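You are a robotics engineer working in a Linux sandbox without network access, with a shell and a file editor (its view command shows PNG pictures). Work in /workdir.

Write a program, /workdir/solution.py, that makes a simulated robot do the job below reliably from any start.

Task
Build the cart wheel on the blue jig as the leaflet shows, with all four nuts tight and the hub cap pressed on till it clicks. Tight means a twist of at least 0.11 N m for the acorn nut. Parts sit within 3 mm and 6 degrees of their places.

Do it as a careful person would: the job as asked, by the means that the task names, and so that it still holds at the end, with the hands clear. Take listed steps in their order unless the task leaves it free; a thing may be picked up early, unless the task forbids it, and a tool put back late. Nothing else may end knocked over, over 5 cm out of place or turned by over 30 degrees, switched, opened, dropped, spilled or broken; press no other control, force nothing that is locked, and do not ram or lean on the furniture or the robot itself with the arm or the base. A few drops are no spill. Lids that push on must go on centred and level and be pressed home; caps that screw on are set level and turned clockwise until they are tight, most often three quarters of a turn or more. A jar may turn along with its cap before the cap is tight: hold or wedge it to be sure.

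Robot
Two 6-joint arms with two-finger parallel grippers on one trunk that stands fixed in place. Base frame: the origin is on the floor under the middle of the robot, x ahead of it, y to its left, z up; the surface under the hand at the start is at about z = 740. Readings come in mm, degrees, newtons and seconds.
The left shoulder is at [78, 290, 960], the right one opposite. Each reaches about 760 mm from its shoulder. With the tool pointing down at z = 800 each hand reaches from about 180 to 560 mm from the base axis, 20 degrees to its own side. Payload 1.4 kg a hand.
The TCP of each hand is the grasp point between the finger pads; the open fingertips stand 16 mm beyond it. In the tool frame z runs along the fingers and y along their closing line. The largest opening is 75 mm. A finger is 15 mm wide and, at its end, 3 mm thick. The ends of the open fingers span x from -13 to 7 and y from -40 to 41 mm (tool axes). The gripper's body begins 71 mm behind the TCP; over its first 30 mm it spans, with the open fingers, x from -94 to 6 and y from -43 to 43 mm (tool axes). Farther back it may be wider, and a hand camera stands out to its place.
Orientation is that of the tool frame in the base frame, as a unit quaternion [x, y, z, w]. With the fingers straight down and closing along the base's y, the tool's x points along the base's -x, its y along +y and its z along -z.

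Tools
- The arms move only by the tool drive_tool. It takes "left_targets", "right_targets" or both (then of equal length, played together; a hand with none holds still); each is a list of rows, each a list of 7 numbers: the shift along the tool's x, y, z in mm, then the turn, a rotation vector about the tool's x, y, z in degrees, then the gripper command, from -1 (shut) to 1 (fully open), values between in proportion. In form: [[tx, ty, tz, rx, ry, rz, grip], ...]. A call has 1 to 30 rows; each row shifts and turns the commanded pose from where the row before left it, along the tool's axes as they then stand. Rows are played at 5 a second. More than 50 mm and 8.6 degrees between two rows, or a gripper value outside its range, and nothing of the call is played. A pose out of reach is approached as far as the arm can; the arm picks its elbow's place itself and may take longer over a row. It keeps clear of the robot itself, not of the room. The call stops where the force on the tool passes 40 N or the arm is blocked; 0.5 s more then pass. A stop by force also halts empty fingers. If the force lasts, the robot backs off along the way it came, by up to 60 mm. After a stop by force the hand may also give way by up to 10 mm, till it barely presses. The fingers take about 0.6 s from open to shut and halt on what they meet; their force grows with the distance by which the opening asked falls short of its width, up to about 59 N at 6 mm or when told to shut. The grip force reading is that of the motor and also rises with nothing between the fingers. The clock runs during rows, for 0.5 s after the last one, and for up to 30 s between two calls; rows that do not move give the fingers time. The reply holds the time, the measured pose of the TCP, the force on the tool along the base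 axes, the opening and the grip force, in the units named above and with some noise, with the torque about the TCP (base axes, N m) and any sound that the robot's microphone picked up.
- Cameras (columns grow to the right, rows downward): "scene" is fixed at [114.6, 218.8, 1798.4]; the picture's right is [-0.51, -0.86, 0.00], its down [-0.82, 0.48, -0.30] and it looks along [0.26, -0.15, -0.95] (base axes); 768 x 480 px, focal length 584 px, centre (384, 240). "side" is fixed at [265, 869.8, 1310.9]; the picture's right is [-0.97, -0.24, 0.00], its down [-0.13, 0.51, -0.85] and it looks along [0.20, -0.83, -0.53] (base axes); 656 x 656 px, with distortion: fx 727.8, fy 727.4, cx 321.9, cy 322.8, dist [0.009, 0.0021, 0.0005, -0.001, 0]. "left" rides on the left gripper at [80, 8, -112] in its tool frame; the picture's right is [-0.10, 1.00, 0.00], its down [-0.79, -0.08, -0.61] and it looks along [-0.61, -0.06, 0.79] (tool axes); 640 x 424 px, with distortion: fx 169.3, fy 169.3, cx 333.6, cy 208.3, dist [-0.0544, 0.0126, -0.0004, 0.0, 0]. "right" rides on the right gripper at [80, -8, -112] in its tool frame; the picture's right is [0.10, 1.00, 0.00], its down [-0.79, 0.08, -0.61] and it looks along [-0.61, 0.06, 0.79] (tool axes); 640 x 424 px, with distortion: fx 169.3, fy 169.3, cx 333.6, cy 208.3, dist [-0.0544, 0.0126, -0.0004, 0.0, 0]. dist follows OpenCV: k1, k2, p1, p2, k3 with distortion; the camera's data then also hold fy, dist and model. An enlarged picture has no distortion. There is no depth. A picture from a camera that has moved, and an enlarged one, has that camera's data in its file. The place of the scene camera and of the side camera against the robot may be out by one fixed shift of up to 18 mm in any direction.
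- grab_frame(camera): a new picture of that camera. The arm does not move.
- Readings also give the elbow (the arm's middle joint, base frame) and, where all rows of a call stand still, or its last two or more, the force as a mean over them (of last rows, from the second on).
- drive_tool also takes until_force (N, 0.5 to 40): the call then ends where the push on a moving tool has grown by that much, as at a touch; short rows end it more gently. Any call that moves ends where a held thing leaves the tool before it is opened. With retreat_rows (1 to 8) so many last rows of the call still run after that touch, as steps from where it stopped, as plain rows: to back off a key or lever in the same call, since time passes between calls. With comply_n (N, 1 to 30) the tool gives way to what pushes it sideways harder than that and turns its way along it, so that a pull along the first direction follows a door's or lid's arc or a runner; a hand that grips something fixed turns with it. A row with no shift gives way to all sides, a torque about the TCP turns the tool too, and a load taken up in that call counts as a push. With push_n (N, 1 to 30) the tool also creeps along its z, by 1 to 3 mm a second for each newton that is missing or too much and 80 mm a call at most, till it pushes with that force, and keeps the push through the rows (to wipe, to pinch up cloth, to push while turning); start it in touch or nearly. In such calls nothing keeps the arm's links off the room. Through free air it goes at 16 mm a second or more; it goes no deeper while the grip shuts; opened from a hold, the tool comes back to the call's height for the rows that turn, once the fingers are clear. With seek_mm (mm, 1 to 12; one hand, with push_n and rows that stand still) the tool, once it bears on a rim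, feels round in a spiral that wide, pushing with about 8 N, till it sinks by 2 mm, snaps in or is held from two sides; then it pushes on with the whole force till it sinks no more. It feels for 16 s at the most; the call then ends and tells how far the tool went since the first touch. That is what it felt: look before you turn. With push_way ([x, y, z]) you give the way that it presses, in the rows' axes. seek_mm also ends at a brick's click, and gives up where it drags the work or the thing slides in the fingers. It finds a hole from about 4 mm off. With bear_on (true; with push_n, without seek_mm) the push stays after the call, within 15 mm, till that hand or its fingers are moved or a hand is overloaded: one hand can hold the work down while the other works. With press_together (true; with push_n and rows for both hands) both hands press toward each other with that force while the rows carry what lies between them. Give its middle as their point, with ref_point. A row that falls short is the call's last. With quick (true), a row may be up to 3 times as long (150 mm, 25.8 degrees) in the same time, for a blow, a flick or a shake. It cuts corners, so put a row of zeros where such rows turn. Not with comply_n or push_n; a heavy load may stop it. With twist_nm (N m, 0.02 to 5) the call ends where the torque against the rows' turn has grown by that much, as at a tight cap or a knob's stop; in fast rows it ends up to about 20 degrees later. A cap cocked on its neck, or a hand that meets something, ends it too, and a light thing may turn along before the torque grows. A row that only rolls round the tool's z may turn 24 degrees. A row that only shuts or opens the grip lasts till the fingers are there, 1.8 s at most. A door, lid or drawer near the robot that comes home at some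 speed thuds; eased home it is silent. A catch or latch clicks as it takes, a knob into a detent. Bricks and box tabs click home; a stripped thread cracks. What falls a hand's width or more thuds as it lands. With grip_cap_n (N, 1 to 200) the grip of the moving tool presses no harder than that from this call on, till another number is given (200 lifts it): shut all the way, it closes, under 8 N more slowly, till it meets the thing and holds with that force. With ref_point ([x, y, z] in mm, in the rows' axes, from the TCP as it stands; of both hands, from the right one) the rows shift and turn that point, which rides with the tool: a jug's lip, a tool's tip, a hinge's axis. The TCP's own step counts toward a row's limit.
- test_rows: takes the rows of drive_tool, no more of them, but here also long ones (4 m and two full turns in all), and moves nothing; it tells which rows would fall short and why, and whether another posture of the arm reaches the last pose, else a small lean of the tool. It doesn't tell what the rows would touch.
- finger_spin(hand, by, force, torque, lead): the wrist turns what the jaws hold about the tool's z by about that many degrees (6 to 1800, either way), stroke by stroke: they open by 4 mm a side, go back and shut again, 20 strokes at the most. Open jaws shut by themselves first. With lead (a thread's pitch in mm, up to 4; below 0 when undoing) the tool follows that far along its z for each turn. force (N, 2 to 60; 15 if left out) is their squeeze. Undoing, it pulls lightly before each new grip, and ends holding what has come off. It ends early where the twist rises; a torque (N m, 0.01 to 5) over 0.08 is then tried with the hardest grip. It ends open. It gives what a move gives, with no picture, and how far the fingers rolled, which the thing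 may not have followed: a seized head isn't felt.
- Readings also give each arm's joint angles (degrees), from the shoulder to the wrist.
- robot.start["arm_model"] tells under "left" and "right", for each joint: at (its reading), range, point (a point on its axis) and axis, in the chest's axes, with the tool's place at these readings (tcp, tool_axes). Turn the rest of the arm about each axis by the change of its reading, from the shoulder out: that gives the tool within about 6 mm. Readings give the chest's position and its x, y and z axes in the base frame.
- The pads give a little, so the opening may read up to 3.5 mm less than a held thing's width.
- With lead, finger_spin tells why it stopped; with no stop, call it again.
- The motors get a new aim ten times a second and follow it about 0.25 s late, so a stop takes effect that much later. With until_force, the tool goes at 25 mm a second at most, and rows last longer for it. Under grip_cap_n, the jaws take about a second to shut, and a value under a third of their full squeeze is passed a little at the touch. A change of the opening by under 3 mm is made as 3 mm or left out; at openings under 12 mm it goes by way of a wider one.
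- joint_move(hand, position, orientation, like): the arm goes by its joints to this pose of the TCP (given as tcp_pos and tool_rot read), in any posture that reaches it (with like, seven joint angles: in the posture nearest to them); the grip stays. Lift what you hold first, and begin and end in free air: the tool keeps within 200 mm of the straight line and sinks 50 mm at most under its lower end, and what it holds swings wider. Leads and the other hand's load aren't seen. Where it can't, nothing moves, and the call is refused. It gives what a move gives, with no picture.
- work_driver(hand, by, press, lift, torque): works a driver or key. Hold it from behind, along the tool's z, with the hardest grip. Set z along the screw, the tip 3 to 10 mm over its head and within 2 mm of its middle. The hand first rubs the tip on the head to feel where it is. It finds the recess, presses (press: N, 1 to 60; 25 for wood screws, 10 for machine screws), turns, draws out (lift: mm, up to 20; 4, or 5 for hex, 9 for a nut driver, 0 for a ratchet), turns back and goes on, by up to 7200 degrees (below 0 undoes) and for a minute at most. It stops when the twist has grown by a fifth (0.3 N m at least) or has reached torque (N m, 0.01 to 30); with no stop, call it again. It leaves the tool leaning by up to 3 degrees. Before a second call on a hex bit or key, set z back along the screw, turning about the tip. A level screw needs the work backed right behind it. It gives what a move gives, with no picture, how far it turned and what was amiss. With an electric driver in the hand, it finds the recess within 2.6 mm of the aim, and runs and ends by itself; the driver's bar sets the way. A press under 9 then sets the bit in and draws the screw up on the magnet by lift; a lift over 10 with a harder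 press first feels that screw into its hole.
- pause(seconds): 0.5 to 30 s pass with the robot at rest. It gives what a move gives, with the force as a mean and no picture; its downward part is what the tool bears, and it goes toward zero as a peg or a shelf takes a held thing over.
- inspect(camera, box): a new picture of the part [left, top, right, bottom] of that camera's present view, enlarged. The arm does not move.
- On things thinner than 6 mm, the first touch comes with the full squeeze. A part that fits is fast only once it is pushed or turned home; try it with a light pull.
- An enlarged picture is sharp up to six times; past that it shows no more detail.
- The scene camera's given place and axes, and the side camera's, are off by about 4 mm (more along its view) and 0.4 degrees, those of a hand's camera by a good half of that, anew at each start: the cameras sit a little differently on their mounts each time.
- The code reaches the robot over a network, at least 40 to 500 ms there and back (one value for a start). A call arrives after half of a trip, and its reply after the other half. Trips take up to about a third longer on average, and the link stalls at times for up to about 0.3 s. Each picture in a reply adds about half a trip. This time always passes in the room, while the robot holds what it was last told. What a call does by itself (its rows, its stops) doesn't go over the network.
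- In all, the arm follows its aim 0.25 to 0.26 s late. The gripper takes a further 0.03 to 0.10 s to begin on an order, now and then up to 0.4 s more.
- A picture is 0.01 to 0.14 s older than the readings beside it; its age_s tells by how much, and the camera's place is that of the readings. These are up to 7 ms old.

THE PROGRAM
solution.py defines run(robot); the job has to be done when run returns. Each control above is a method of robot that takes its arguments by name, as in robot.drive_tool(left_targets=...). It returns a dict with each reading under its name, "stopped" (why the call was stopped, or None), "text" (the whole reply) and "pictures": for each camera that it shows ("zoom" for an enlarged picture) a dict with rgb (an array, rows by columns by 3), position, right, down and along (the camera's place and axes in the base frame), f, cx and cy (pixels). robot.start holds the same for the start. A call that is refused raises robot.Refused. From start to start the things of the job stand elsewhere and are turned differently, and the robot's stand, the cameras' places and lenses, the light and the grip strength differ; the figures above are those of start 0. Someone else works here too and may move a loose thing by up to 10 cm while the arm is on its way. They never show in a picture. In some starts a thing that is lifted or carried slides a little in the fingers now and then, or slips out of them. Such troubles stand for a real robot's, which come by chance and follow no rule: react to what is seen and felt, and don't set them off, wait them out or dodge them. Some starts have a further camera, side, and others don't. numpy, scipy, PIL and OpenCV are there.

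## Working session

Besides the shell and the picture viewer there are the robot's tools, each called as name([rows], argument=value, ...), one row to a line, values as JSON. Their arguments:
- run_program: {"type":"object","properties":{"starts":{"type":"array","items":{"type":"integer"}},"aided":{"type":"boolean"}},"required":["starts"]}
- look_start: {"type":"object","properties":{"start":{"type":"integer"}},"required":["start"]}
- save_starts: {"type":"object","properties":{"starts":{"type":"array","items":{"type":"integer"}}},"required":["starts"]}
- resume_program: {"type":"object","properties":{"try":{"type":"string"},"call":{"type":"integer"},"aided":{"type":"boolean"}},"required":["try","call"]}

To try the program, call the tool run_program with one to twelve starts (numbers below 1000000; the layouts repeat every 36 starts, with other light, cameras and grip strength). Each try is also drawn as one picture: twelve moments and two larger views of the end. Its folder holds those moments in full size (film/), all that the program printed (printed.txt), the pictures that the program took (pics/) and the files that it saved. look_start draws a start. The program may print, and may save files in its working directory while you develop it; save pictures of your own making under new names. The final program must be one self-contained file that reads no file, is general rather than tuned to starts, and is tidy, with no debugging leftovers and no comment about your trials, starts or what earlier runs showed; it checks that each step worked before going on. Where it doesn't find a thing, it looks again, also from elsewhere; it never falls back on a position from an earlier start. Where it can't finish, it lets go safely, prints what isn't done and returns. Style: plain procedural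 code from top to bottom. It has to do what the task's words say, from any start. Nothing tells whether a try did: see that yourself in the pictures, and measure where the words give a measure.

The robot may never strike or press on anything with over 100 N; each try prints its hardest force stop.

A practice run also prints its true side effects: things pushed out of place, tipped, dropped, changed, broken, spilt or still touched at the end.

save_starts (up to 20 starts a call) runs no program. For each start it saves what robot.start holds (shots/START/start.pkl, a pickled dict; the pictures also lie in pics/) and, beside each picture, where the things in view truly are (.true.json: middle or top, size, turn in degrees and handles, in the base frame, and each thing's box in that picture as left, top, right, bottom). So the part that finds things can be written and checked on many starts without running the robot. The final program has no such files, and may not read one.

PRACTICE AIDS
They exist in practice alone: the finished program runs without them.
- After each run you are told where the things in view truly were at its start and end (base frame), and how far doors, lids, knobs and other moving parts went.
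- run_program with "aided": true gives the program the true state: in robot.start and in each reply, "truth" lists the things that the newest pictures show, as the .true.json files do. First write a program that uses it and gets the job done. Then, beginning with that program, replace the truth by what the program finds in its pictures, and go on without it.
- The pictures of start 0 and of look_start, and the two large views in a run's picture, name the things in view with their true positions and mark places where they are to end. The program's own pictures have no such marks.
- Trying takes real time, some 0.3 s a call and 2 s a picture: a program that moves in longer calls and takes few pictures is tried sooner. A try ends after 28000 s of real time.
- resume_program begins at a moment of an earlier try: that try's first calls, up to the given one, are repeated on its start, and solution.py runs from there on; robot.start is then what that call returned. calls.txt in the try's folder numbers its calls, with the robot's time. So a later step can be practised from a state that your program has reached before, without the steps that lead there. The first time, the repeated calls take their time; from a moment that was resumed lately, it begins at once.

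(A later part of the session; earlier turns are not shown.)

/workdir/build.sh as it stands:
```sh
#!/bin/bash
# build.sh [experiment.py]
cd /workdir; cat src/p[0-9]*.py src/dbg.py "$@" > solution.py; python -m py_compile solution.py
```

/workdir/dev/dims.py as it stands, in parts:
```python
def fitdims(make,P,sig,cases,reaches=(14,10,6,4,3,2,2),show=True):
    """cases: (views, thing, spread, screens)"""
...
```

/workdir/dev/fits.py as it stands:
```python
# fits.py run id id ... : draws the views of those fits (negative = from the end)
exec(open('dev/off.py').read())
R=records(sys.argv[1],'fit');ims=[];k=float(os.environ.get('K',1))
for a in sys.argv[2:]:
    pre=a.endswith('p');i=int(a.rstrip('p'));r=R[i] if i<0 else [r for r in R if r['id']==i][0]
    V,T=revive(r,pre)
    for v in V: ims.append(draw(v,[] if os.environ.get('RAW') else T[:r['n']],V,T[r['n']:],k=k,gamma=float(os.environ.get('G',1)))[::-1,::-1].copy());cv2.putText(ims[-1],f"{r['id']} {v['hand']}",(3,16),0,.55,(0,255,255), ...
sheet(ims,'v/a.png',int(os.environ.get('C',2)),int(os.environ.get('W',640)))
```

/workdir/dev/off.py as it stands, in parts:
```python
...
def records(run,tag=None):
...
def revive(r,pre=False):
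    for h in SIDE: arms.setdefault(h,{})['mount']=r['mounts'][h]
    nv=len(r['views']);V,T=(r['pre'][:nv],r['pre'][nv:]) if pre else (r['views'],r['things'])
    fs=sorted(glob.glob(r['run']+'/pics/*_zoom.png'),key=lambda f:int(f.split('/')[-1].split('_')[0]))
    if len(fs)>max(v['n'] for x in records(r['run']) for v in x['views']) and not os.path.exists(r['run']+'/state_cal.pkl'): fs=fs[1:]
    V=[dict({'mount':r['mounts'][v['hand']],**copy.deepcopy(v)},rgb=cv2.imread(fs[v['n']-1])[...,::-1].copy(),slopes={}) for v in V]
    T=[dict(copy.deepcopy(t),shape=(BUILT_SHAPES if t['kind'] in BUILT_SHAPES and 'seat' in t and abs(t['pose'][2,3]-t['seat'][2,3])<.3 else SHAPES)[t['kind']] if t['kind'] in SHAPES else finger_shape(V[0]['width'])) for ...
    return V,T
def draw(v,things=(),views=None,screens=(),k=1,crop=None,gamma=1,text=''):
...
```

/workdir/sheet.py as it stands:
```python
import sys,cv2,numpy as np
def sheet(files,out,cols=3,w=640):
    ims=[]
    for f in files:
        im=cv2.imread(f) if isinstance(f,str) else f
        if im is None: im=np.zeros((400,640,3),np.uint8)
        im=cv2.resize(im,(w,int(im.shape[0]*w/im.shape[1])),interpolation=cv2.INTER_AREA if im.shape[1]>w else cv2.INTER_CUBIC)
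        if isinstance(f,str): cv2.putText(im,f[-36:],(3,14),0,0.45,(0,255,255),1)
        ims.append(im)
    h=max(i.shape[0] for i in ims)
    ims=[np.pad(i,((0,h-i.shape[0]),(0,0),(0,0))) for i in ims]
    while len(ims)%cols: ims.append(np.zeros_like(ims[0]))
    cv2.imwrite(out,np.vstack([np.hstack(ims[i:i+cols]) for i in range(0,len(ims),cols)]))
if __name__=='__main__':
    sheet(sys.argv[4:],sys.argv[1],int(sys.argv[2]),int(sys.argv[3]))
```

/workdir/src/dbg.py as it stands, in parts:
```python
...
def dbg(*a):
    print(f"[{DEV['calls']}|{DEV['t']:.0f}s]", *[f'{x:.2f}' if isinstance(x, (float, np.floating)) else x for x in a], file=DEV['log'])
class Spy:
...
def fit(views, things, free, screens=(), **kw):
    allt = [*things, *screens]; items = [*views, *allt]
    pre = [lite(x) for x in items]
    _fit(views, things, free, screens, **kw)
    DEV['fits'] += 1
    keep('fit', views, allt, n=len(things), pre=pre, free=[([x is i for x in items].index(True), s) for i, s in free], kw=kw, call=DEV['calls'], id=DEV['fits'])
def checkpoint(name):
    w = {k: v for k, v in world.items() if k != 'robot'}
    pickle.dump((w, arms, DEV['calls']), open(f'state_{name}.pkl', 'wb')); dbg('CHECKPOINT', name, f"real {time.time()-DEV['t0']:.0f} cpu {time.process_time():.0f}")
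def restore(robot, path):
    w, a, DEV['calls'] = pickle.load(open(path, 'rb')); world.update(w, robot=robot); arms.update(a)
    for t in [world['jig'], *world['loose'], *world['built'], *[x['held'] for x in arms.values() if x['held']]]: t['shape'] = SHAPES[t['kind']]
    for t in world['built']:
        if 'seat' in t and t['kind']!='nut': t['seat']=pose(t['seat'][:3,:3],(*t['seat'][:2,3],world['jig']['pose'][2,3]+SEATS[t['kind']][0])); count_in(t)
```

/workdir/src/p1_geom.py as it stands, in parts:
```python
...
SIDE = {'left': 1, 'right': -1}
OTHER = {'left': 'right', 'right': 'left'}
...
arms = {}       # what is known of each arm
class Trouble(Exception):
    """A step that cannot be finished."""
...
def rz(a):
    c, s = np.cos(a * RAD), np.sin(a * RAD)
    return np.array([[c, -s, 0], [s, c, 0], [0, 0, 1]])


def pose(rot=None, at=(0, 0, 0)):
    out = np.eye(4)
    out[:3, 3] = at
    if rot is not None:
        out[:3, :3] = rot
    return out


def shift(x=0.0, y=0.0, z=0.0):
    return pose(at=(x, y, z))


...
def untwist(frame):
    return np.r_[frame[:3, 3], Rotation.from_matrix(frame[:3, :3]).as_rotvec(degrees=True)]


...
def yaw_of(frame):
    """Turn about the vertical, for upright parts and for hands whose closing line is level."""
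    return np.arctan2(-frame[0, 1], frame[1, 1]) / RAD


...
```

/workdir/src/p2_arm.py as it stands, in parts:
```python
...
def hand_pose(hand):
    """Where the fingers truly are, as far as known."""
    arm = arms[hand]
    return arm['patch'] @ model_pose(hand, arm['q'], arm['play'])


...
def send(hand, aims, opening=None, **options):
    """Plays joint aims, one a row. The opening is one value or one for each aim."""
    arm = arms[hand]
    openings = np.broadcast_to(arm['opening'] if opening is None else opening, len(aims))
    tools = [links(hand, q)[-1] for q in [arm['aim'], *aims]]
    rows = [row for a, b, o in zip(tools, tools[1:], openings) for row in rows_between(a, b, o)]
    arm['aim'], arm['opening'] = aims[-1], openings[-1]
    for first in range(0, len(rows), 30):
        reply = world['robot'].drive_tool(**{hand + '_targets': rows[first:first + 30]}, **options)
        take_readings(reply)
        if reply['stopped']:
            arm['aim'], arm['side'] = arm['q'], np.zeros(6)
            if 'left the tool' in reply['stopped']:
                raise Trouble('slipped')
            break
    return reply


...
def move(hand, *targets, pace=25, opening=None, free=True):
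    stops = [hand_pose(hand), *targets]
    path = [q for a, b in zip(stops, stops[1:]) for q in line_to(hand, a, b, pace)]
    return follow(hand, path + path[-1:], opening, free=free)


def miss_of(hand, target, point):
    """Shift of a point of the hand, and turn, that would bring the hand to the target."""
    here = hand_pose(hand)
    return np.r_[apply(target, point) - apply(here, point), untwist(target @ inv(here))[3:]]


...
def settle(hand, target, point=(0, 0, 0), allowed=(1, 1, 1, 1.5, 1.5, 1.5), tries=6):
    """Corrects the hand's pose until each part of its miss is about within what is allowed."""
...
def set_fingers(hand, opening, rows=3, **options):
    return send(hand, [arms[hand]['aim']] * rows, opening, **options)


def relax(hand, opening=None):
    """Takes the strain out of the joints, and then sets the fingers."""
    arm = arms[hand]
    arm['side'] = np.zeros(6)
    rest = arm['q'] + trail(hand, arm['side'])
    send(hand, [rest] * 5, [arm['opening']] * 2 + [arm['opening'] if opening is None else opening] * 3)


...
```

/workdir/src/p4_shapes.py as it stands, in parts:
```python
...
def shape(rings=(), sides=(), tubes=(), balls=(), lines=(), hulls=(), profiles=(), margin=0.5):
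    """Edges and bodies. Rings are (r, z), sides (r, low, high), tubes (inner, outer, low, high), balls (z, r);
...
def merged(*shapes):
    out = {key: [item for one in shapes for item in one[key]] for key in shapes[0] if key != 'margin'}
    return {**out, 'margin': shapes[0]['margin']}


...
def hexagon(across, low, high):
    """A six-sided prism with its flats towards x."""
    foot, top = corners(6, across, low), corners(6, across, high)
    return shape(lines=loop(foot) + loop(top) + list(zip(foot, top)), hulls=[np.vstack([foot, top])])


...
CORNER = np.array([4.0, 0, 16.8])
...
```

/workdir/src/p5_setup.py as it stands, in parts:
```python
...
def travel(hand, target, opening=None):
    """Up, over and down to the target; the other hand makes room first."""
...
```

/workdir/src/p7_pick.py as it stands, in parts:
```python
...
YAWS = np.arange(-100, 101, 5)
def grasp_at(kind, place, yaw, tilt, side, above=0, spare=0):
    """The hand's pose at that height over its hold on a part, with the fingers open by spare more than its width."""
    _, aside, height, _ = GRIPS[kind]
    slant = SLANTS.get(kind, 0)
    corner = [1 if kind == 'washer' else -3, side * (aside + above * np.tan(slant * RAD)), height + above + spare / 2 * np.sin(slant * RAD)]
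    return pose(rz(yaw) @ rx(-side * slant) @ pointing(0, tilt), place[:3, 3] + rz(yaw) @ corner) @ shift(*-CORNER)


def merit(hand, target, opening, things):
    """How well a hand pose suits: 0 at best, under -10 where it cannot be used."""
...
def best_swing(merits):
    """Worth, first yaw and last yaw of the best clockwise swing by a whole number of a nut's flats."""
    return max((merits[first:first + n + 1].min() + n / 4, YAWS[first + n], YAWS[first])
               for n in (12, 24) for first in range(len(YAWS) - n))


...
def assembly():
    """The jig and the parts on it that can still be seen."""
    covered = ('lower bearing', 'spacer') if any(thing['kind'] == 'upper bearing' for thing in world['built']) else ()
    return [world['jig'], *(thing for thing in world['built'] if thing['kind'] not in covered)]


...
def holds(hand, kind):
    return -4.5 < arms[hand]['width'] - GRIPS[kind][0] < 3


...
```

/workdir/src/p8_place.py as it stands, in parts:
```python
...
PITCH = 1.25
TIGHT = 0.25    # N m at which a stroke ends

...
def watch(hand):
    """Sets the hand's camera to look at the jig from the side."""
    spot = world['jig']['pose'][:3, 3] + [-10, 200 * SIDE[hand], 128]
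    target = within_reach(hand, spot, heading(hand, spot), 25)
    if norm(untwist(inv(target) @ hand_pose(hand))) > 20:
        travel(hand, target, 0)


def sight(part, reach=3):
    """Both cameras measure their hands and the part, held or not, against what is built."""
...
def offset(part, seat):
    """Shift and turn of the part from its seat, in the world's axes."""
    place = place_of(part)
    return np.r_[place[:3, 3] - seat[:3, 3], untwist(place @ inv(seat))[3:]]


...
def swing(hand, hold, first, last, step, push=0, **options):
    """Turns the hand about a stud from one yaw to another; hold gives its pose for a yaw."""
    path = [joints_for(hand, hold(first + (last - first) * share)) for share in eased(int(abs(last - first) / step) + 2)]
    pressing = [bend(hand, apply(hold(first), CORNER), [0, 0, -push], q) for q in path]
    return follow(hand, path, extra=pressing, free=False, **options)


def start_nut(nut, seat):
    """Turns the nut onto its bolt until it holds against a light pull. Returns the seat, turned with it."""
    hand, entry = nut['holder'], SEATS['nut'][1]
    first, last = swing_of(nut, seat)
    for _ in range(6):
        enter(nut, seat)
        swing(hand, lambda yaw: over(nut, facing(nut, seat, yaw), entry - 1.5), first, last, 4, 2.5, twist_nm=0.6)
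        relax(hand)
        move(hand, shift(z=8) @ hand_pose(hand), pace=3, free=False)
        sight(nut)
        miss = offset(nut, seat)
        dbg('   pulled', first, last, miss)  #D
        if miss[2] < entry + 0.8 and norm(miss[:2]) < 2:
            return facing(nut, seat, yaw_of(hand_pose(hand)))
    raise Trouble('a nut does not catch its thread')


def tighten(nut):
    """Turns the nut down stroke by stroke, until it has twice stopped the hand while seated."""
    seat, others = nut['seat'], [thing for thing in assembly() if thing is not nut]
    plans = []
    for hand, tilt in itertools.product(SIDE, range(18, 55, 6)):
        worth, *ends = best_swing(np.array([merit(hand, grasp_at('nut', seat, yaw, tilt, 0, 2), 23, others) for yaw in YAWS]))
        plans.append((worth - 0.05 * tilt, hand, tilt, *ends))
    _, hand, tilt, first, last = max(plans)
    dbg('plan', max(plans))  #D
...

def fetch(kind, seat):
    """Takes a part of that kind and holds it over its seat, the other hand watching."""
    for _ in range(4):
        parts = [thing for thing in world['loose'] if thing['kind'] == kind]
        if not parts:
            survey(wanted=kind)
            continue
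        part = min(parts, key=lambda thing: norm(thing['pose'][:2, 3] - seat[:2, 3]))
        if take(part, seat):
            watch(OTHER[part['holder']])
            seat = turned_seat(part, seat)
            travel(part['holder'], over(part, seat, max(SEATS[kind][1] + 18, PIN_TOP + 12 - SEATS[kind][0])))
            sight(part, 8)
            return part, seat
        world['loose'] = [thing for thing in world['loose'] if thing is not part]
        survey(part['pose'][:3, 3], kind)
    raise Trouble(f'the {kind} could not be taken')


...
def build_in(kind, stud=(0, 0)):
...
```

resume_program(try="028_start8", call=709)

```text
start 8: the program ran to its end; ended at 1373 s after 177 calls; force stops 0; side effects: cw nut is still touched; picture: runs/035_start8/film.png
truly, at the start (base frame, mm): 
truly, at the end (base frame, mm): red rim half middle [511.0, 25.0, 778.0], turned -90.0 degrees; white rim half middle [511.0, 25.0, 793.0], turned -90.0 degrees; ribbed cart tire middle [510.0, 25.0, 776.0], turned -89.0 degrees; flanged bearing middle [510.0, 25.0, 801.0], turned -39.0 degrees; orange dust seal middle [355.0, -344.0, 744.0], turned -58.0 degrees; rim bolt middle [538.0, 53.0, 788.0], turned -30.0 degrees; yellow zinc washer middle [482.0, 54.0, 789.0], turned -133.0 degrees; rim bolt middle [482.0, 54.0, 788.0], turned -90.0 degrees; yellow zinc washer middle [482.0, -3.0, 789.0], turned 172.0 degrees; yellow zinc washer middle [539.0, 53.0, 789.0], turned -115.0 degrees; rim bolt middle [482.0, -3.0, 788.0], turned -90.0 degrees; yellow zinc washer middle [538.0, -4.0, 789.0], turned -77.0 degrees; acorn nut middle [411.0, -379.0, 751.0], turned 7.0 degrees; acorn nut middle [567.0, -431.0, 751.0], turned 38.0 degrees; acorn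 nut middle [538.0, -3.0, 802.0], turned 11.0 degrees; acorn nut middle [376.0, -393.0, 751.0], turned 17.0 degrees
```

```bash
cd /workdir && ./lg | grep -v "sight\|find_again" | awk '/stroke/{n++; if(n>24 && n%6) next} {print}' | head -170
```

```text
[709|0s] STEP 14 ('nut', (28.28, -28.28))
[709|0s] grasp nut ((1.1891242796678547), 'right', (-19.19358587338678), 42, 0)
[711|940s] grasp nut ((1.1929055652461216), 'right', (-1.1815166199583587), 42, 0)
[722|953s] at grasp [-0.15 -0.18 -0.79 -0.08 -0.26 -0.24]
[723|955s] closed 13.00 [0.13 -0.2 -0.72 -0.09 -0.34 -0.25] [0.7 0. 0.6]
[725|956s] in hand 13.00 0.63 102 [-6.51 2.97 0.56 -0.3 -0.38 4.85] [0.4 1.4 -3.]
[735|974s] line 3 5.05 [-0.27 -0.1 0. -1.45 -1.3 2.69]
[737|974s] line 0 4.64 [0.27 -0.02 0. -1.66 -1.49 2.79]
[740|977s] enter [0.16 -0.12 7.97 -2.49 -1.12 2.68] [-2.7 -0.5 1.5]
[746|989s] pulled 90 -30 [-1.1 0.7 6.88 0.2 0.96 -120.39]
[750|994s] RESTS nut [-0.59 1.15 7. -0.03 -0.07 0.45] 0.77
[750|994s] plan ((1.4904379224589168), 'right', 42, (90), (-30))
[757|1006s] nut 0 [-0.1 -0.04 6.49 0.22 0.04 -0.23] 0.86
[760|1016s] stroke 90.91 -30.07 13.00 0.12 [-0.85 2.14 -1.78]
[764|1031s] stroke 89.93 -29.85 13.00 0.11 [-0.94 1.2 -4.69]
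[768|1046s] stroke 90.15 -29.81 13.00 0.06 [-0.82 1.02 -4.78]
[772|1054s] nut 375.72 [0. -0.47 5.4 -0.15 0.28 -59.55] 0.78
[774|1063s] stroke 90.19 -29.90 13.00 0.10 [-0.04 1.87 -3.33]
[780|1081s] stroke 90.10 -29.75 13.00 0.06 [0.5 1.88 -3.29]
[784|1096s] stroke 90.25 -29.58 13.00 0.08 [0.08 1.3 -3.56]
[788|1104s] nut 750.49 [0.04 -0.63 4.19 -0.17 0.23 -58.55] 0.83
[790|1113s] stroke 90.42 -29.59 13.00 0.06 [0.3 2.01 -4.05]
[796|1130s] stroke 90.41 -29.35 13.00 0.05 [0.36 1.82 -3.27]
[802|1148s] stroke 90.65 -29.28 13.00 0.07 [0.69 1.5 -2.62]
[806|1155s] nut 1125.19 [-0.09 -0.46 2.86 -0.18 0.25 -56.93] 0.82
[810|1166s] stroke 90.72 -29.33 13.00 0.05 [0.94 2.19 -2.18]
[816|1183s] stroke 90.67 -29.04 13.00 0.07 [0.27 2. -5.95]
[822|1201s] stroke 90.96 -29.38 13.00 0.07 [0.12 2.38 -3.32]
[826|1209s] nut 1500.28 [-0.64 -0.42 1.31 0.2 0.2 -57.39] 0.83
[829|1218s] stroke 90.62 -29.11 13.00 0.05 [1.83 0.23 0.27]
[835|1235s] stroke 90.89 -29.25 13.00 0.06 [1.88 0.28 -0.17]
[840|1252s] stroke 90.75 -29.08 13.00 0.03 [3.6 -0.91 -0.72]
[844|1260s] nut 1874.99 [-0.8 0.53 0.34 -0.01 0.61 -59.37] 0.80
[848|1271s] stroke 90.92 -29.07 13.00 0.04 [0.98 1.31 -2.3]
[853|1288s] stroke 90.93 -27.49 13.30 0.55 [2.32 0.74 -0.31]
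[859|1307s] stroke 92.51 -30.10 13.40 -0.16 [-4.12 4.22 2.94]
[863|1315s] nut 2251.00 [-1.01 1.15 -0.06 0.42 -0.41 -65.27] 0.75
[866|1325s] stroke 89.90 -29.97 13.70 -0.05 [-5.49 5.02 -1.07]
[871|1337s] >> stopped in row 7 (right hand): the torque grew by the amount asked; the commanded pose is now the measured one
[871|1337s] stroke 90.03 79.71 13.10 -0.07 [-0.01 1.83 -0.5]
[875|1340s] nut 2391.20 [-0.92 -0.94 -0.07 0.18 0.12 51.45] 0.66
[880|1358s] stroke 79.71 -26.90 13.40 0.50 [2.88 0.06 3.81]
[886|1373s] >> stopped in row 13 (right hand): the held thing left the tool; the commanded pose is now the measured one
[886|1373s] TROUBLE slipped
```

```bash
cd /workdir && ./lg | sed -n 1,16p | cut -c1-200; python - <<'E'
p='src/p2_arm.py';s=open(p).read()
s=s.replace("if 'left the tool' in reply['stopped']:","if arm['held'] and 'left the tool' in reply['stopped']:")
open(p,'w').write(s)
p='src/p8_place.py';s=open(p).read()
a=s.index('def tighten(');b=s.index('def fetch(')
s=s[:a]+'''def torque_on(hand, seat):
    """The torque with which the hand turns something clockwise about the seat, its joints' friction included."""
    arm = arms[hand]
    return (arm['moment'] + np.cross(hand_pose(hand)[:3, 3] - seat[:3, 3], arm['force']) / 1000)[2]


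def stroke(hand, hold, seat, start, end, step):
    """Grips the nut and turns it in steps. Tells whether it resisted: by its torque, or by prising the jaws apart."""
    set_fingers(hand, 0, 3)
    width = arms[hand]['width']
    yaws = np.linspace(start, end, int((start - end) / step + 0.7) + 1)
    for first, last in zip(yaws, yaws[1:]) if holds(hand, 'nut') else ():
        swing(hand, hold, first, last, 6 if step > 30 else 4)
        dbg('   stroke', first, yaw_of(hand_pose(hand)), arms[hand]['width'], arms[hand]['moment'][2], torque_on(hand, seat), miss_of(hand, hold(last), CORNER)[:3])  #D
        if torque_on(hand, seat) > TIGHT or arms[hand]['width'] > width + 0.8:
            return True
    return False


def tighten(nut):
    """Turns the nut down stroke by stroke, until it is seated and has resisted in two strokes running."""
    seat, others = nut['seat'], [thing for thing in assembly() if thing is not nut]
    plans = []
    for hand, tilt in itertools.product(SIDE, range(18, 55, 6)):
        worth, *ends = best_swing(np.array([merit(hand, grasp_at('nut', seat, yaw, tilt, 0, 2), 23, others) for yaw in YAWS]))
        plans.append((worth - 0.05 * tilt, hand, tilt, *ends))
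    _, hand, tilt, first, last = max(plans)
    dbg('plan', max(plans))  #D
    height, flat = offset(nut, seat)[2], yaw_of(nut['pose']) + 30

    def hold(yaw):
        return grasp_at('nut', seat, yaw, tilt, 0, max(height, 0) + 1)
    watch(OTHER[hand])
    travel(hand, shift(z=30) @ hold(last), 23)
    sight(nut, 6)
    move(hand, hold(last), pace=8)
    unseen, resisted = 360, False
    for _ in range(3000 // (first - last) + 4):
        start = first + 5 - (first + 5 - flat) % 60
        start += 60 * (start < last + 15)
        swing(hand, hold, yaw_of(hand_pose(hand)), start, 6)
        if (unseen > 300 or resisted) and sight(nut):
            height, unseen = (height + offset(nut, seat)[2]) / 2, 0
            dbg('   nut', height, offset(nut, seat), nut['match'])  #D
        settle(hand, hold(start), CORNER, (2.5, 2.5, 2, 3, 3, 6), 2)
        step = 7 if resisted else 20 if height < 0.9 else 120
        was, resisted = resisted, stroke(hand, hold, seat, start, last, step)
        flat = yaw_of(hand_pose(hand))
        relax(hand, 23)
        unseen, height = unseen + start - flat, height - (start - flat) * PITCH / 360
        nut['pose'] = seat @ pose(rz(flat - 30 - yaw_of(seat)), (0, 0, max(height, 0)))
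        if was and resisted and height < 1:
            move(hand, shift(z=35) @ hand_pose(hand), pace=8)
            return
    raise Trouble('a nut does not get tight')


'''+s[b:]
s=s.replace("TIGHT = 0.25    # N m at which a stroke ends","TIGHT = 0.35    # N m as read, of which the joints' friction takes up to half")
s=s.replace("4, 2.5, twist_nm=0.6)","4, 2.5)")
open(p,'w').write(s)
E
cat > dev/e17.py <<'E'
def run(robot):
    restore(Spy(robot),'/workdir/runs/028_start8/state_14.pkl')
    try:
        build_in('seal');checkpoint('seal')
        build_in('cap');checkpoint('cap')
    except Trouble as e: dbg('TROUBLE',e)
E
./build.sh dev/e17.py
```

```text
[709|0s] STEP 14 ('nut', (28.28, -28.28))
[709|0s] grasp nut ((1.1891242796678547), 'right', (-19.19358587338678), 42, 0)
[711|940s] find_again nut 0.71 108 [3.05 2.45 -1.39 -0.55 0.21 18.01]
[711|940s] grasp nut ((1.1929055652461216), 'right', (-1.1815166199583587), 42, 0)
[714|944s] find_again nut 0.57 88 [4.96 -3.64 -1.24 -0.34 0.14 2.3]
[717|947s] find_again nut 0.49 92 [0.51 -0.3 -0.42 -0.18 0.24 -6.04]
[722|953s] at grasp [-0.15 -0.18 -0.79 -0.08 -0.26 -0.24]
[723|955s] closed 13.00 [0.13 -0.2 -0.72 -0.09 -0.34 -0.25] [0.7 0. 0.6]
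[725|956s] in hand 13.00 0.63 102 [-6.51 2.97 0.56 -0.3 -0.38 4.85] [0.4 1.4 -3.]
[729|966s] sight 7 [('upp', 0.61, 161), ('whi', 0.98, 253), ('nut', 0.79, 71)] [1.63 -0.95 -0.97 0.43 0.82 -1.11] [-0.63 -0.21 0.38] [-2.31 -3.31 -3.98]
[732|970s] sight 10 [('upp', 0.55, 162), ('whi', 0.98, 276), ('nut', 0.73, 75)] [-0.19 0.14 -0.12 0.58 1.01 0.55] [0.18 -0.22 -0.07] [-1.04 0.33 -0.43]
[735|974s] line 3 5.05 [-0.27 -0.1 0. -1.45 -1.3 2.69]
[737|974s] sight 12 [('upp', 0.56, 150), ('whi', 0.96, 279), ('nut', 0.8, 72)] [0.18 -0.07 -0.05 0.05 0.2 -0.02] [0.2 0.18 -0.43] [0.37 -0.42 0.15]
[737|974s] line 0 4.64 [0.27 -0.02 0. -1.66 -1.49 2.79]
[740|977s] sight 14 [('upp', 0.51, 137), ('whi', 0.97, 295), ('nut', 0.83, 71)] [0.09 -0.03 -0.07 0.29 0.6 0.2] [0.13 -0.07 -0.34] [-0.21 -0.01 -0.37]
[740|977s] enter [0.16 -0.12 7.97 -2.49 -1.12 2.68] [-2.7 -0.5 1.5]
```

resume_program(try="028_start8", call=709)

```text
start 8: the program ran to its end; ended at 1082 s after 121 calls; force stops 0; side effects: none; picture: runs/036_start8/film.png
truly, at the start (base frame, mm): 
truly, at the end (base frame, mm): red rim half middle [510.0, 25.0, 778.0], turned -90.0 degrees; white rim half middle [509.0, 25.0, 793.0], turned -92.0 degrees; ribbed cart tire middle [510.0, 25.0, 776.0], turned -88.0 degrees; flanged bearing middle [510.0, 25.0, 801.0], turned -38.0 degrees; orange dust seal middle [509.0, 25.0, 811.0], turned 10.0 degrees; rim bolt middle [538.0, 53.0, 788.0], turned -30.0 degrees; yellow zinc washer middle [481.0, 54.0, 789.0], turned -134.0 degrees; rim bolt middle [481.0, 53.0, 788.0], turned -89.0 degrees; yellow zinc washer middle [481.0, -2.0, 789.0], turned 171.0 degrees; rim bolt middle [538.0, -3.0, 788.0], turned -90.0 degrees; yellow zinc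 washer middle [538.0, 53.0, 789.0], turned -116.0 degrees; rim bolt middle [481.0, -3.0, 788.0], turned -90.0 degrees; yellow zinc washer middle [537.0, -3.0, 789.0], turned -100.0 degrees; acorn nut middle [411.0, -379.0, 751.0], turned 7.0 degrees; acorn nut middle [567.0, -431.0, 751.0], turned 38.0 degrees; acorn nut middle [445.0, -372.0, 751.0], turned 30.0 degrees
```

```bash
cd /workdir && ./lg | cut -c1-200 | head -120
```

```text
[709|0s] grasp seal ((-2.8417000513748985), 'right', (-10), 24, 0)
[711|940s] find_again seal 0.96 162 [-3.1 0.11 -1.13 -0.6 0.3 -0.]
[711|940s] grasp seal ((-2.8190665419776213), 'right', (-10), 24, 0)
[713|942s] find_again seal 0.98 183 [1.32 0.05 0.63 -0.94 -0.13 0.]
[717|946s] find_again seal 0.94 190 [0.01 0.59 -0.2 -0.93 -0.21 0.]
[719|948s] at grasp [-1. 0.47 -0.07 -0.07 0.18 0.02]
[720|951s] closed 30.50 [-1.33 0.29 -0.21 -0.05 0.19 -0.09] [0.5 -0.4 -0.5]
[722|953s] in hand 30.50 0.84 156 [1.25 -0.27 -0.42 -0.25 -0.41 -0.] [0.2 0.8 -3.]
[726|962s] sight 6 [('upp', 0.6, 173), ('whi', 0.99, 224), ('sea', 0.83, 131)] [1.01 -0.12 -0.79 -0.2 -0.24 -0.] [-1.26 0.12 0.35] [-2.78 -0.95 -2.32]
[729|965s] sight 8 [('upp', 0.42, 126), ('whi', 0.98, 295), ('sea', 0.92, 131)] [0.19 -0.03 -0.16 -0.12 -0.03 -0.] [0.15 -0.11 -0.04] [0.28 0.31 -0.57]
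[732|969s] line 3 4.67 [-1.71 -0.33 0. -1.48 -1.71 15.14]
[734|969s] sight 10 [('upp', 0.49, 128), ('whi', 0.98, 286), ('sea', 0.91, 129)] [-0.04 -0.02 0.02 -0.02 0.09 0.] [0.22 0.05 -0.23] [-0.1 0.27 0.04]
[736|972s] line 2 5.05 [-0.63 0.15 0. -0.22 -1.7 19.88]
[738|972s] sight 12 [('upp', 0.56, 141), ('whi', 0.98, 285), ('sea', 0.9, 133)] [0.15 -0.02 -0.13 -0.07 -0.07 -0.] [-0.18 -0.02 -0.01] [0.22 0.23 -0.26]
[739|974s] line 1 5.08 [-0.49 -0.18 0. -0.44 -1.94 20.43]
[741|974s] sight 14 [('upp', 0.6, 141), ('whi', 0.98, 284), ('sea', 0.91, 133)] [0.05 -0.01 0. -0.02 -0.04 -0.] [0.04 -0.03 -0.13] [-0.07 -0.12 -0.12]
[741|974s] line 0 5.22 [-0.39 -0.22 0. -0.42 -2. 20.46]
[744|977s] sight 16 [('upp', 0.45, 114), ('whi', 0.99, 291), ('sea', 0.89, 133)] [-0.14 0.03 0.05 -0.01 0.04 0.] [-0.31 0.08 0.27] [0.03 -0.18 -0.05]
[744|977s] enter [0.24 -0.01 8.33 -0.57 -1.65 20.33] [-1.4 -0.8 1.4]
[747|981s] sight 18 [('whi', 0.99, 294), ('sea', 0.88, 130)] [0.1 -0.03 -0. -0.09 -0.53 -0.01] [0.13 0.02 -0.1] [-0.61 -0.12 -0.61]
[747|981s] enter [-0.67 -0.56 3.61 -0.42 -1.6 20.26] [-5.9 -4.3 3.]
[748|984s] lead 1 [-0.31 -0.2 4.22 -0.67 -0.95 20.3] [2.3 1.2 5.6]
[749|986s] lead 4 [-1.34 -0.45 2.83 -0.67 -0.68 20.34] [-2.7 -1.5 6.1]
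[750|989s] lead 7 [-1.62 0.26 0.83 -0.51 -0.5 20.37] [0.8 0.9 11.6]
[751|991s] lead 10 [-2.15 0.39 -1.03 -0.5 -0.11 20.43] [-1. -0.3 12.2]
[753|991s] sight 20 [('whi', 0.98, 296), ('sea', 0.9, 130)] [0.09 -0.03 0.03 -0.08 -0.5 -0.01] [-0.07 0.08 -0.03] [-1.07 -1.3 -1.63]
[754|994s] lead 13 [-1.36 0.38 -0.91 -0.16 -0.12 20.53] [-4.9 -4. 13.4]
[756|994s] sight 22 [('whi', 0.98, 296), ('sea', 0.84, 129)] [0.11 -0.02 0.18 -0.06 -0.66 -0.01] [-0.08 0.13 0.02] [-0.46 -0.68 -0.79]
[760|999s] sight 24 [('tyr', 0.99, 104), ('whi', 1.0, 319), ('sea', 0.84, 170)] [-0.44 0.43 0.3 -0.26 -0.43 -0.] [0.21 -0.05 0.12] [2.39 0.25 3.57]
[760|999s] RESTS seal [-0.61 0.01 0.3 0.11 -0.49 -0.] 0.84
[760|999s] CHECKPOINT seal real 95 cpu 5
[760|999s] grasp cap ((-1.2361091782822478), 'right', (-10), 24, 0)
[762|1006s] find_again cap 0.94 167 [-8.53 -0.46 1.07 -1.02 0.39 0.]
[762|1006s] grasp cap ((-1.228437721393231), 'right', (-10), 24, 0)
[765|1009s] find_again cap 0.86 179 [0.66 0.71 0.48 -0.77 0.42 -0.]
[768|1012s] find_again cap 0.77 198 [0.39 0.85 -1.76 -0.94 0.58 -0.]
[774|1019s] at grasp [-0.16 -0.14 -0.4 -0.52 0.17 -0.24]
[775|1022s] closed 40.20 [-0.35 -0.11 -0.38 -0.52 0.17 -0.24] [-2.4 -0.9 3.1]
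[777|1023s] in hand 40.20 0.37 156 [0. 0. 0. 0. 0. 0.] [0.9 0.2 -2.6]
[780|1030s] sight 32 [('whi', 0.96, 236), ('sea', 0.66, 139), ('cap', 0.37, 164)] [0. 0. 0. 0. 0. 0.] [0.18 0.02 0.25] [-1.41 -0.83 -0.4]
[783|1032s] sight 35 [('whi', 0.99, 268), ('cap', 0.37, 164)] [0. 0. 0. 0. 0. 0.] [0.08 -0. -0.47] [0.61 0.29 -0.65]
[786|1037s] line 3 2.00 [-3.52 -3.24 0. 0.02 -1.01 26.68]
[788|1037s] sight 38 [('whi', 0.98, 272), ('cap', 0.37, 165)] [0. 0. 0. 0. 0. 0.] [-0.11 0.1 -0.08] [-0.68 0.8 0.35]
[791|1041s] line 3 2.99 [-2.88 -1.14 0. 1.47 -1.83 33.47]
[793|1041s] sight 41 [('whi', 0.98, 268), ('cap', 0.37, 167)] [0. 0. 0. 0. 0. 0.] [-0.09 0.03 0.14] [1.46 -0.81 -0.37]
[795|1044s] line 2 2.52 [-3.02 -2.41 0. 1.01 -2.54 37.52]
[797|1044s] sight 44 [('whi', 0.98, 270), ('cap', 0.37, 170)] [0. 0. 0. 0. 0. 0.] [-0.2 0.07 -0.01] [0.09 -0.23 -0.21]
[797|1044s] line 0 2.68 [-2.9 -2.65 0. 1.08 -2.53 37.36]
[800|1047s] sight 47 [('whi', 0.98, 272), ('cap', 0.37, 171)] [0. 0. 0. 0. 0. 0.] [0.13 -0. -0.02] [-0.17 -0.2 -0.33]
[800|1047s] enter [-2.21 -2.3 26.61 1.06 -2.45 37.35] [-3.8 -2.7 1.6]
[803|1053s] sight 50 [('whi', 0.97, 252), ('cap', 0.47, 162)] [4.21 -0.7 -3.17 -0.7 -4.33 -0.04] [0.35 -0.23 -0.1] [0.19 0.55 0.72]
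[806|1058s] line 3 2.68 [-0.71 1.82 0. 2.47 -2.74 1.04]
[808|1058s] sight 53 [('whi', 0.97, 269), ('cap', 0.37, 164)] [0. -0. 0. -0. 0. 0.] [-0.08 0.12 -0.09] [-0.06 0.45 0.4]
[811|1062s] line 3 2.78 [1.28 -0.07 0. 2.42 -2.89 -5.07]
[813|1062s] sight 56 [('whi', 0.97, 269), ('cap', 0.49, 172)] [0.48 0.01 -0.28 -0.03 -0.18 -0.] [0.16 -0.02 0.29] [-0.11 0.19 0.32]
[815|1066s] line 2 1.75 [-1.12 0.33 -0.25 1.92 -2.81 0.56]
[817|1066s] sight 59 [('whi', 0.97, 268), ('cap', 0.5, 168)] [-0.05 0.03 0.05 -0.13 -0.97 -0.01] [0.07 0.17 -0.18] [0.04 0.17 -0.1]
[817|1066s] line 0 1.87 [-1.37 0.33 -0.13 2.46 -3.54 0.31]
[820|1068s] sight 62 [('whi', 0.99, 270), ('cap', 0.45, 169)] [0.53 -0.01 -0.37 -0.07 -0.13 -0.] [0.1 -0.07 -0.03] [0.23 -0.23 -0.75]
[820|1068s] enter [0.03 1.54 24.37 2.56 -3.77 0.27] [0.4 0.5 0.9]
[823|1073s] sight 65 [('whi', 0.97, 283), ('cap', 0.49, 169)] [0.02 -0.02 0.35 -0.04 -0.8 -0.01] [-0.07 0.1 0.04] [-0.35 -0.39 -0.18]
[823|1073s] enter [-0.95 0.83 17.12 2.79 -3.97 0.34] [-3.7 -2.4 1.8]
[824|1076s] lead 1 [-0.28 1.06 6.97 1.34 -1.93 0.39] [-3.4 -2. -0.3]
[826|1076s] sight 68 [('whi', 0.98, 292), ('cap', 0.5, 169)] [-0.22 0.03 -0.01 0.2 0.7 0.] [-0.26 0.19 0.17] [-0.07 -0.17 0.03]
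[830|1081s] sight 70 [('whi', 0.98, 275), ('cap', 0.47, 183)] [-1.39 -0.91 -0.24 -0.58 0.68 0.] [-0.04 0. -0.04] [-0.88 0.35 -0.53]
[830|1081s] RESTS cap [-0.38 -1.62 -0.24 -0.89 0.09 0.] 0.47
[830|1081s] CHECKPOINT cap real 294 cpu 14
```

```bash
cd /workdir && G=0.6 python dev/fits.py 036_start8 50 70 24; cp v/a.png v/cap.png; RAW=1 C=3 W=530 python dev/fits.py 035_start8 1 2 3 4 5
```

```text
(no output)
```

View /workdir/v/cap.png

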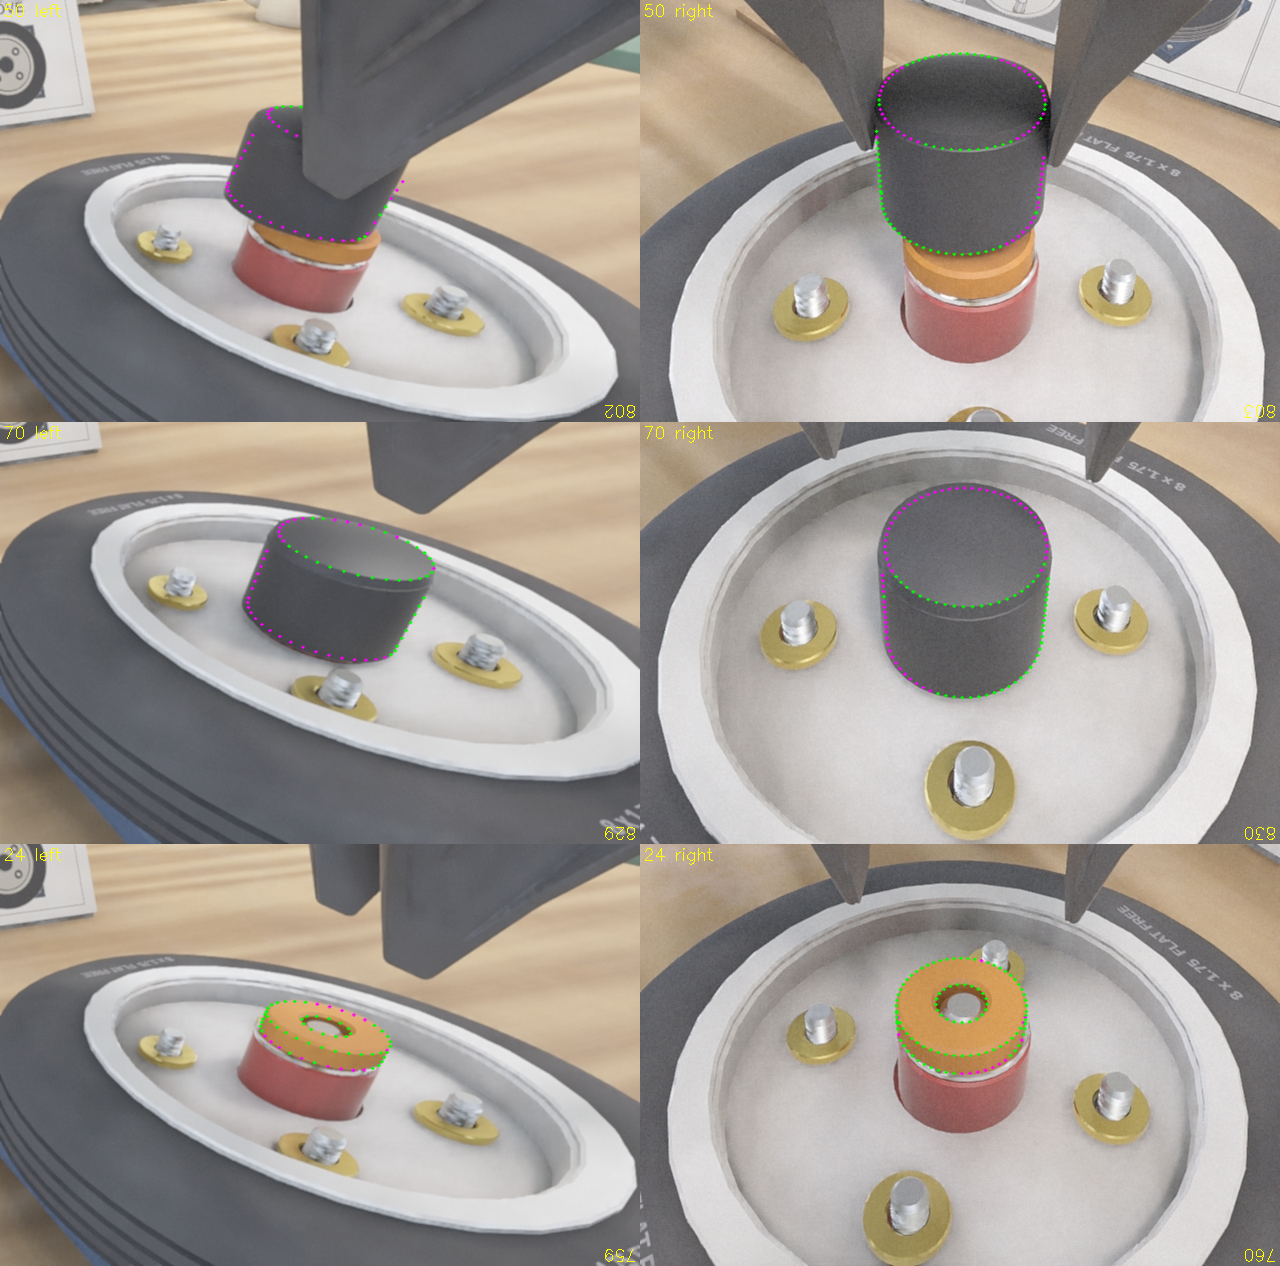

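```bash
cd /workdir && cat > /tmp/c.py <<'E'
exec(open('dev/off.py').read());exec(open('dev/dims.py').read())
def cases_of(run,kind,step=1,two=True):
    out=[];seen=set()
    for r in records(run,'fit')[::-1]:
        if r['things'][0]['kind']==kind and r['n']==1 and (len(r['views'])==2)==two and r['call'] not in seen:
            seen.add(r['call']);V,T=revive(r);out.append((V,T[0],[3,3,3,3,3,3 if kind=='nut' else 0],T[1:]))
    return out[::step]
if __name__=='__main__':
  ims=[]
  cap=lambda P: shape(profiles=[[(10,0),(P['R']-P['c0'],0),(P['R'],P['c0']),(P['R2'],P['h1']),(P['Rt'],P['h']),(5,P['h'])]],rings=[(P['Rt'],P['h'])],sides=[(P['R'],1,P['h1']-1)],tubes=[(0,P['R']-.3,.4,P['h1']),(0,P['Rt']-.2,1,P['h']-.1)])
  C=cases_of('036_start8','cap',2);P=dict(R=20.5,R2=20.5,c0=.4,h1=27,Rt=19,h=30)
  P=fitdims(cap,P,{'*':1.5,'c0':0},C,reaches=(20,14,14,10,6,4,3,2,2))
  for c in C[:2]: ims+=[draw(v,[c[1]],c[0],c[3],k=2,crop=c[1],gamma=.6)[::-1,::-1].copy() for v in c[0]]
  print(untwist(inv(C[0][1]['seat'])@C[0][1]['pose']))
  seal=lambda P: shape(profiles=[[(10,0),(P['R']-P['c'],0),(P['R'],P['c']),(P['R'],P['h']-P['c']),(P['R']-P['c'],P['h']),(P['r']+P['d'],P['h']),(P['r'],P['h']-P['d']),(P['r'],0)]],rings=[(P['Rt'],P['ht'])],sides=[(P['R'],1,P['h']-1)],tubes=[(P['r']+.4,P['R']-.3,.4,P['h']-.5)])
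  C=cases_of('036_start8','seal',1);P=dict(R=16,c=.5,h=8,r=6.3,d=.5,Rt=15.8,ht=7.7)
  P=fitdims(seal,P,{'*':.7},C,reaches=(8,6,4,3,2,2))
  for c in C[:4:3]: ims+=[draw(v,[c[1]],c[0],c[3],k=2,crop=c[1])[::-1,::-1].copy() for v in c[0]]
  print(untwist(inv(C[0][1]['seat'])@C[0][1]['pose']))
  for r in records('035_start8','fit')[:5]:
      V,T=revive(r);ims.append(draw(V[0],T[:1],V,T[1:],k=2,crop=T[0])[::-1,::-1].copy())
  sheet(ims[:12],'v/a.png',4,400)
E
python /tmp/c.py
```

```text
R=20.38(0.03) R2=20.50(1.50) h1=27.00(1.50) Rt=20.51(0.05) h=29.26(0.08) match 0.74
[-0.75 -0.42  0.12  0.02  2.92 -0.02]
R=16.06(0.04) c=0.98(0.16) h=7.76(0.24) r=6.37(0.07) d=0.84(0.18) Rt=16.08(0.04) ht=7.00(0.14) match 0.92
[-0.48  0.4   0.35 -0.34 -0.22 -0.  ]
```

View /workdir/v/a.png

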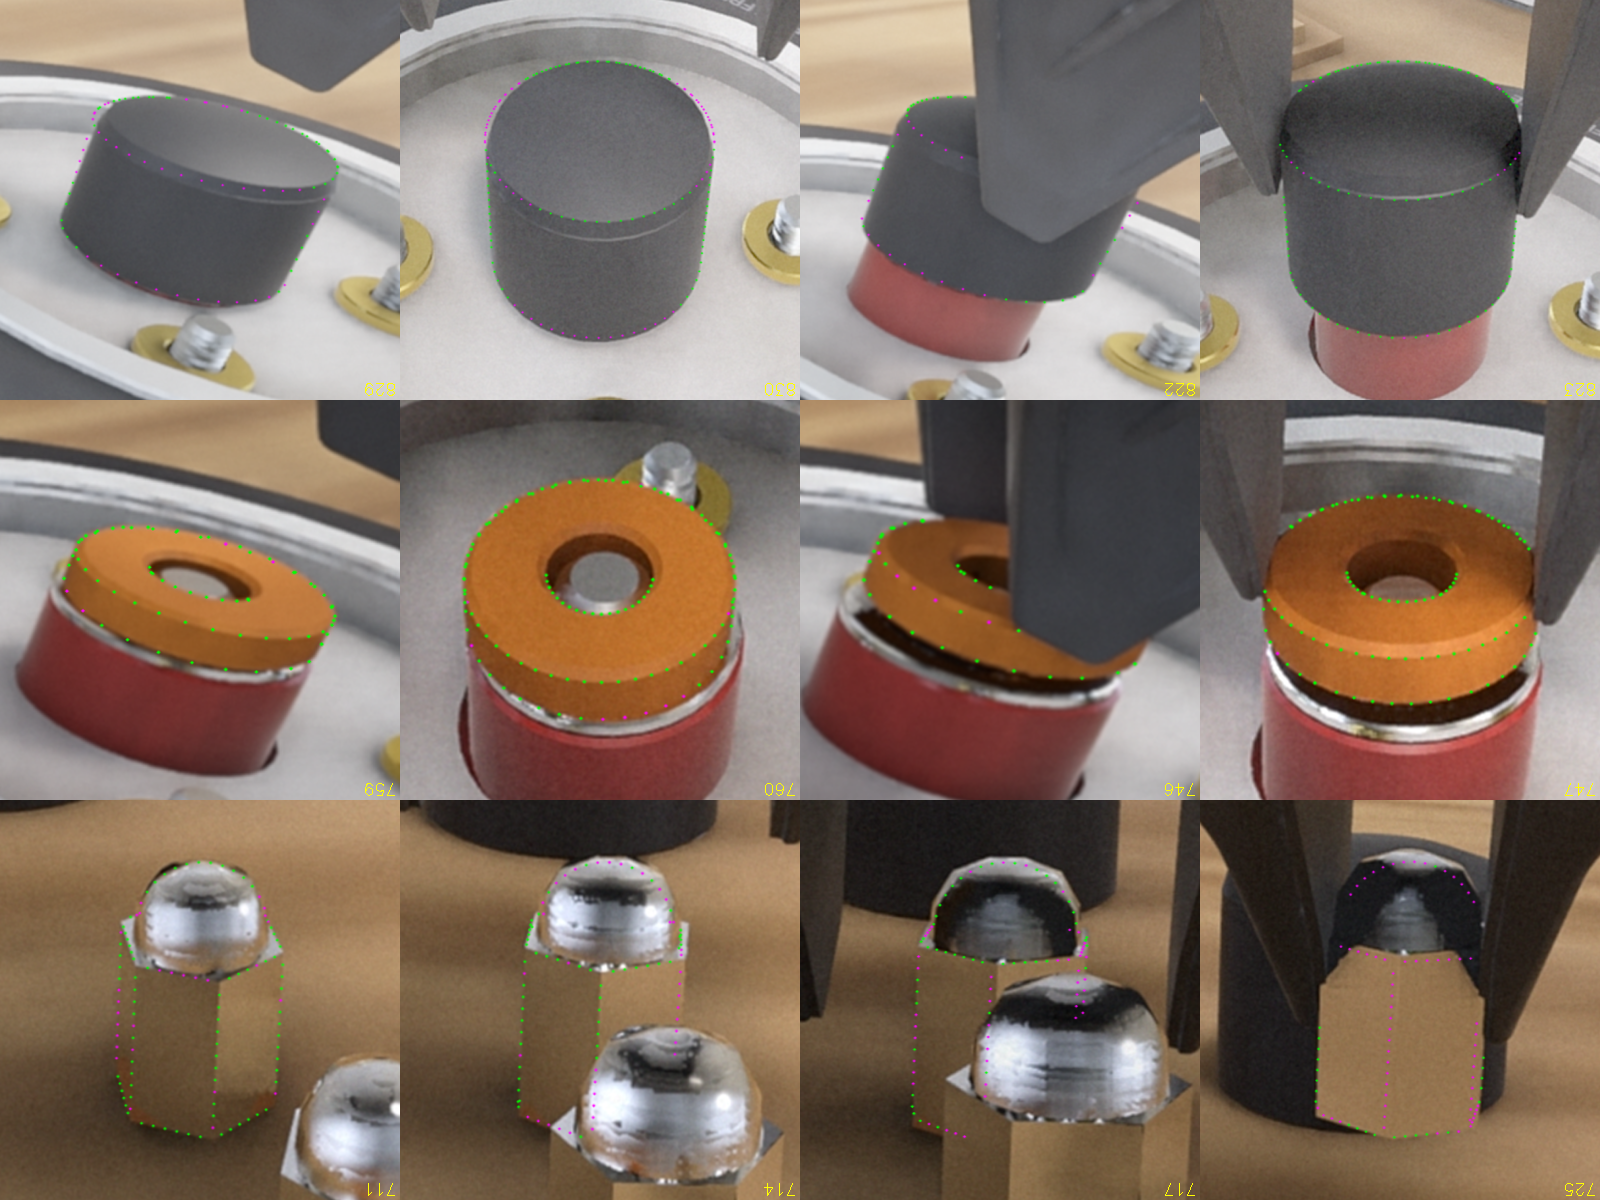

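```bash
cd /workdir && grep -h -o '"name": "[^"]*cap[^}]*' shots/3/*scene.true.json shots/3/pics/*scene.true.json 2>/dev/null | head -2; cat > /tmp/c2.py <<'E'
__name__='x';exec(open('/tmp/c.py').read())
ims=[]
def cap(P): return shape(profiles=[[(10,0),(P['R']-P['c0'],0),(P['R'],P['c0']),(P['R'],P['h1']),(P['Rt'],P['h']),(5,P['h'])]],sides=[(P['R'],1,P['h1']-1)],tubes=[(0,P['R']-.3,.4,P['h1']),(0,P['Rt']-.2,1,P['h']-.1)])
C=cases_of('036_start8','cap',2);P=dict(R=20.5,c0=.4,h1=28,Rt=19,h=30.3)
for c in C: c[1]['shape']=cap(P);fit(c[0],[c[1]],[(c[1],[3,3,3,2,2,0])],c[3],reaches=(20,14,10,6,4))
P=fitdims(cap,P,{'*':.8,'c0':0},C,reaches=(8,6,4,3,2,2))
for c in C[:2]: ims+=[draw(v,[c[1]],c[0],c[3],k=2,crop=c[1],gamma=.6)[::-1,::-1].copy() for v in c[0]]
print(untwist(inv(C[0][1]['seat'])@C[0][1]['pose']))
def nut(P): return merged(hexagon(P['af'],0,P['h']),shape(balls=[(P['z'],P['r'])],tubes=[(0,5.5,0,20)]))
C=cases_of('035_start8','nut',1)+cases_of('032_start8','nut',3);P=dict(af=13.9,h=15.8,z=16.3,r=6.3)
P=fitdims(nut,P,{'*':.5},C,reaches=(6,4,3,2,2))
for c in [C[i] for i in (3,6,12,16)]: ims+=[draw(v,[c[1]],c[0],c[3],k=3,crop=c[1])[::-1,::-1].copy() for v in c[0]]
sheet(ims[:12],'v/a.png',4,400)
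E
python /tmp/c2.py
```

```text
R=20.30(0.03) h1=27.72(0.59) Rt=19.53(0.11) h=30.72(0.12) match 0.96
[-0.46 -0.44 -0.55 -0.09  0.13 -0.  ]
af=14.15(0.03) h=15.99(0.07) z=16.22(0.14) r=6.28(0.09) match 0.79
```

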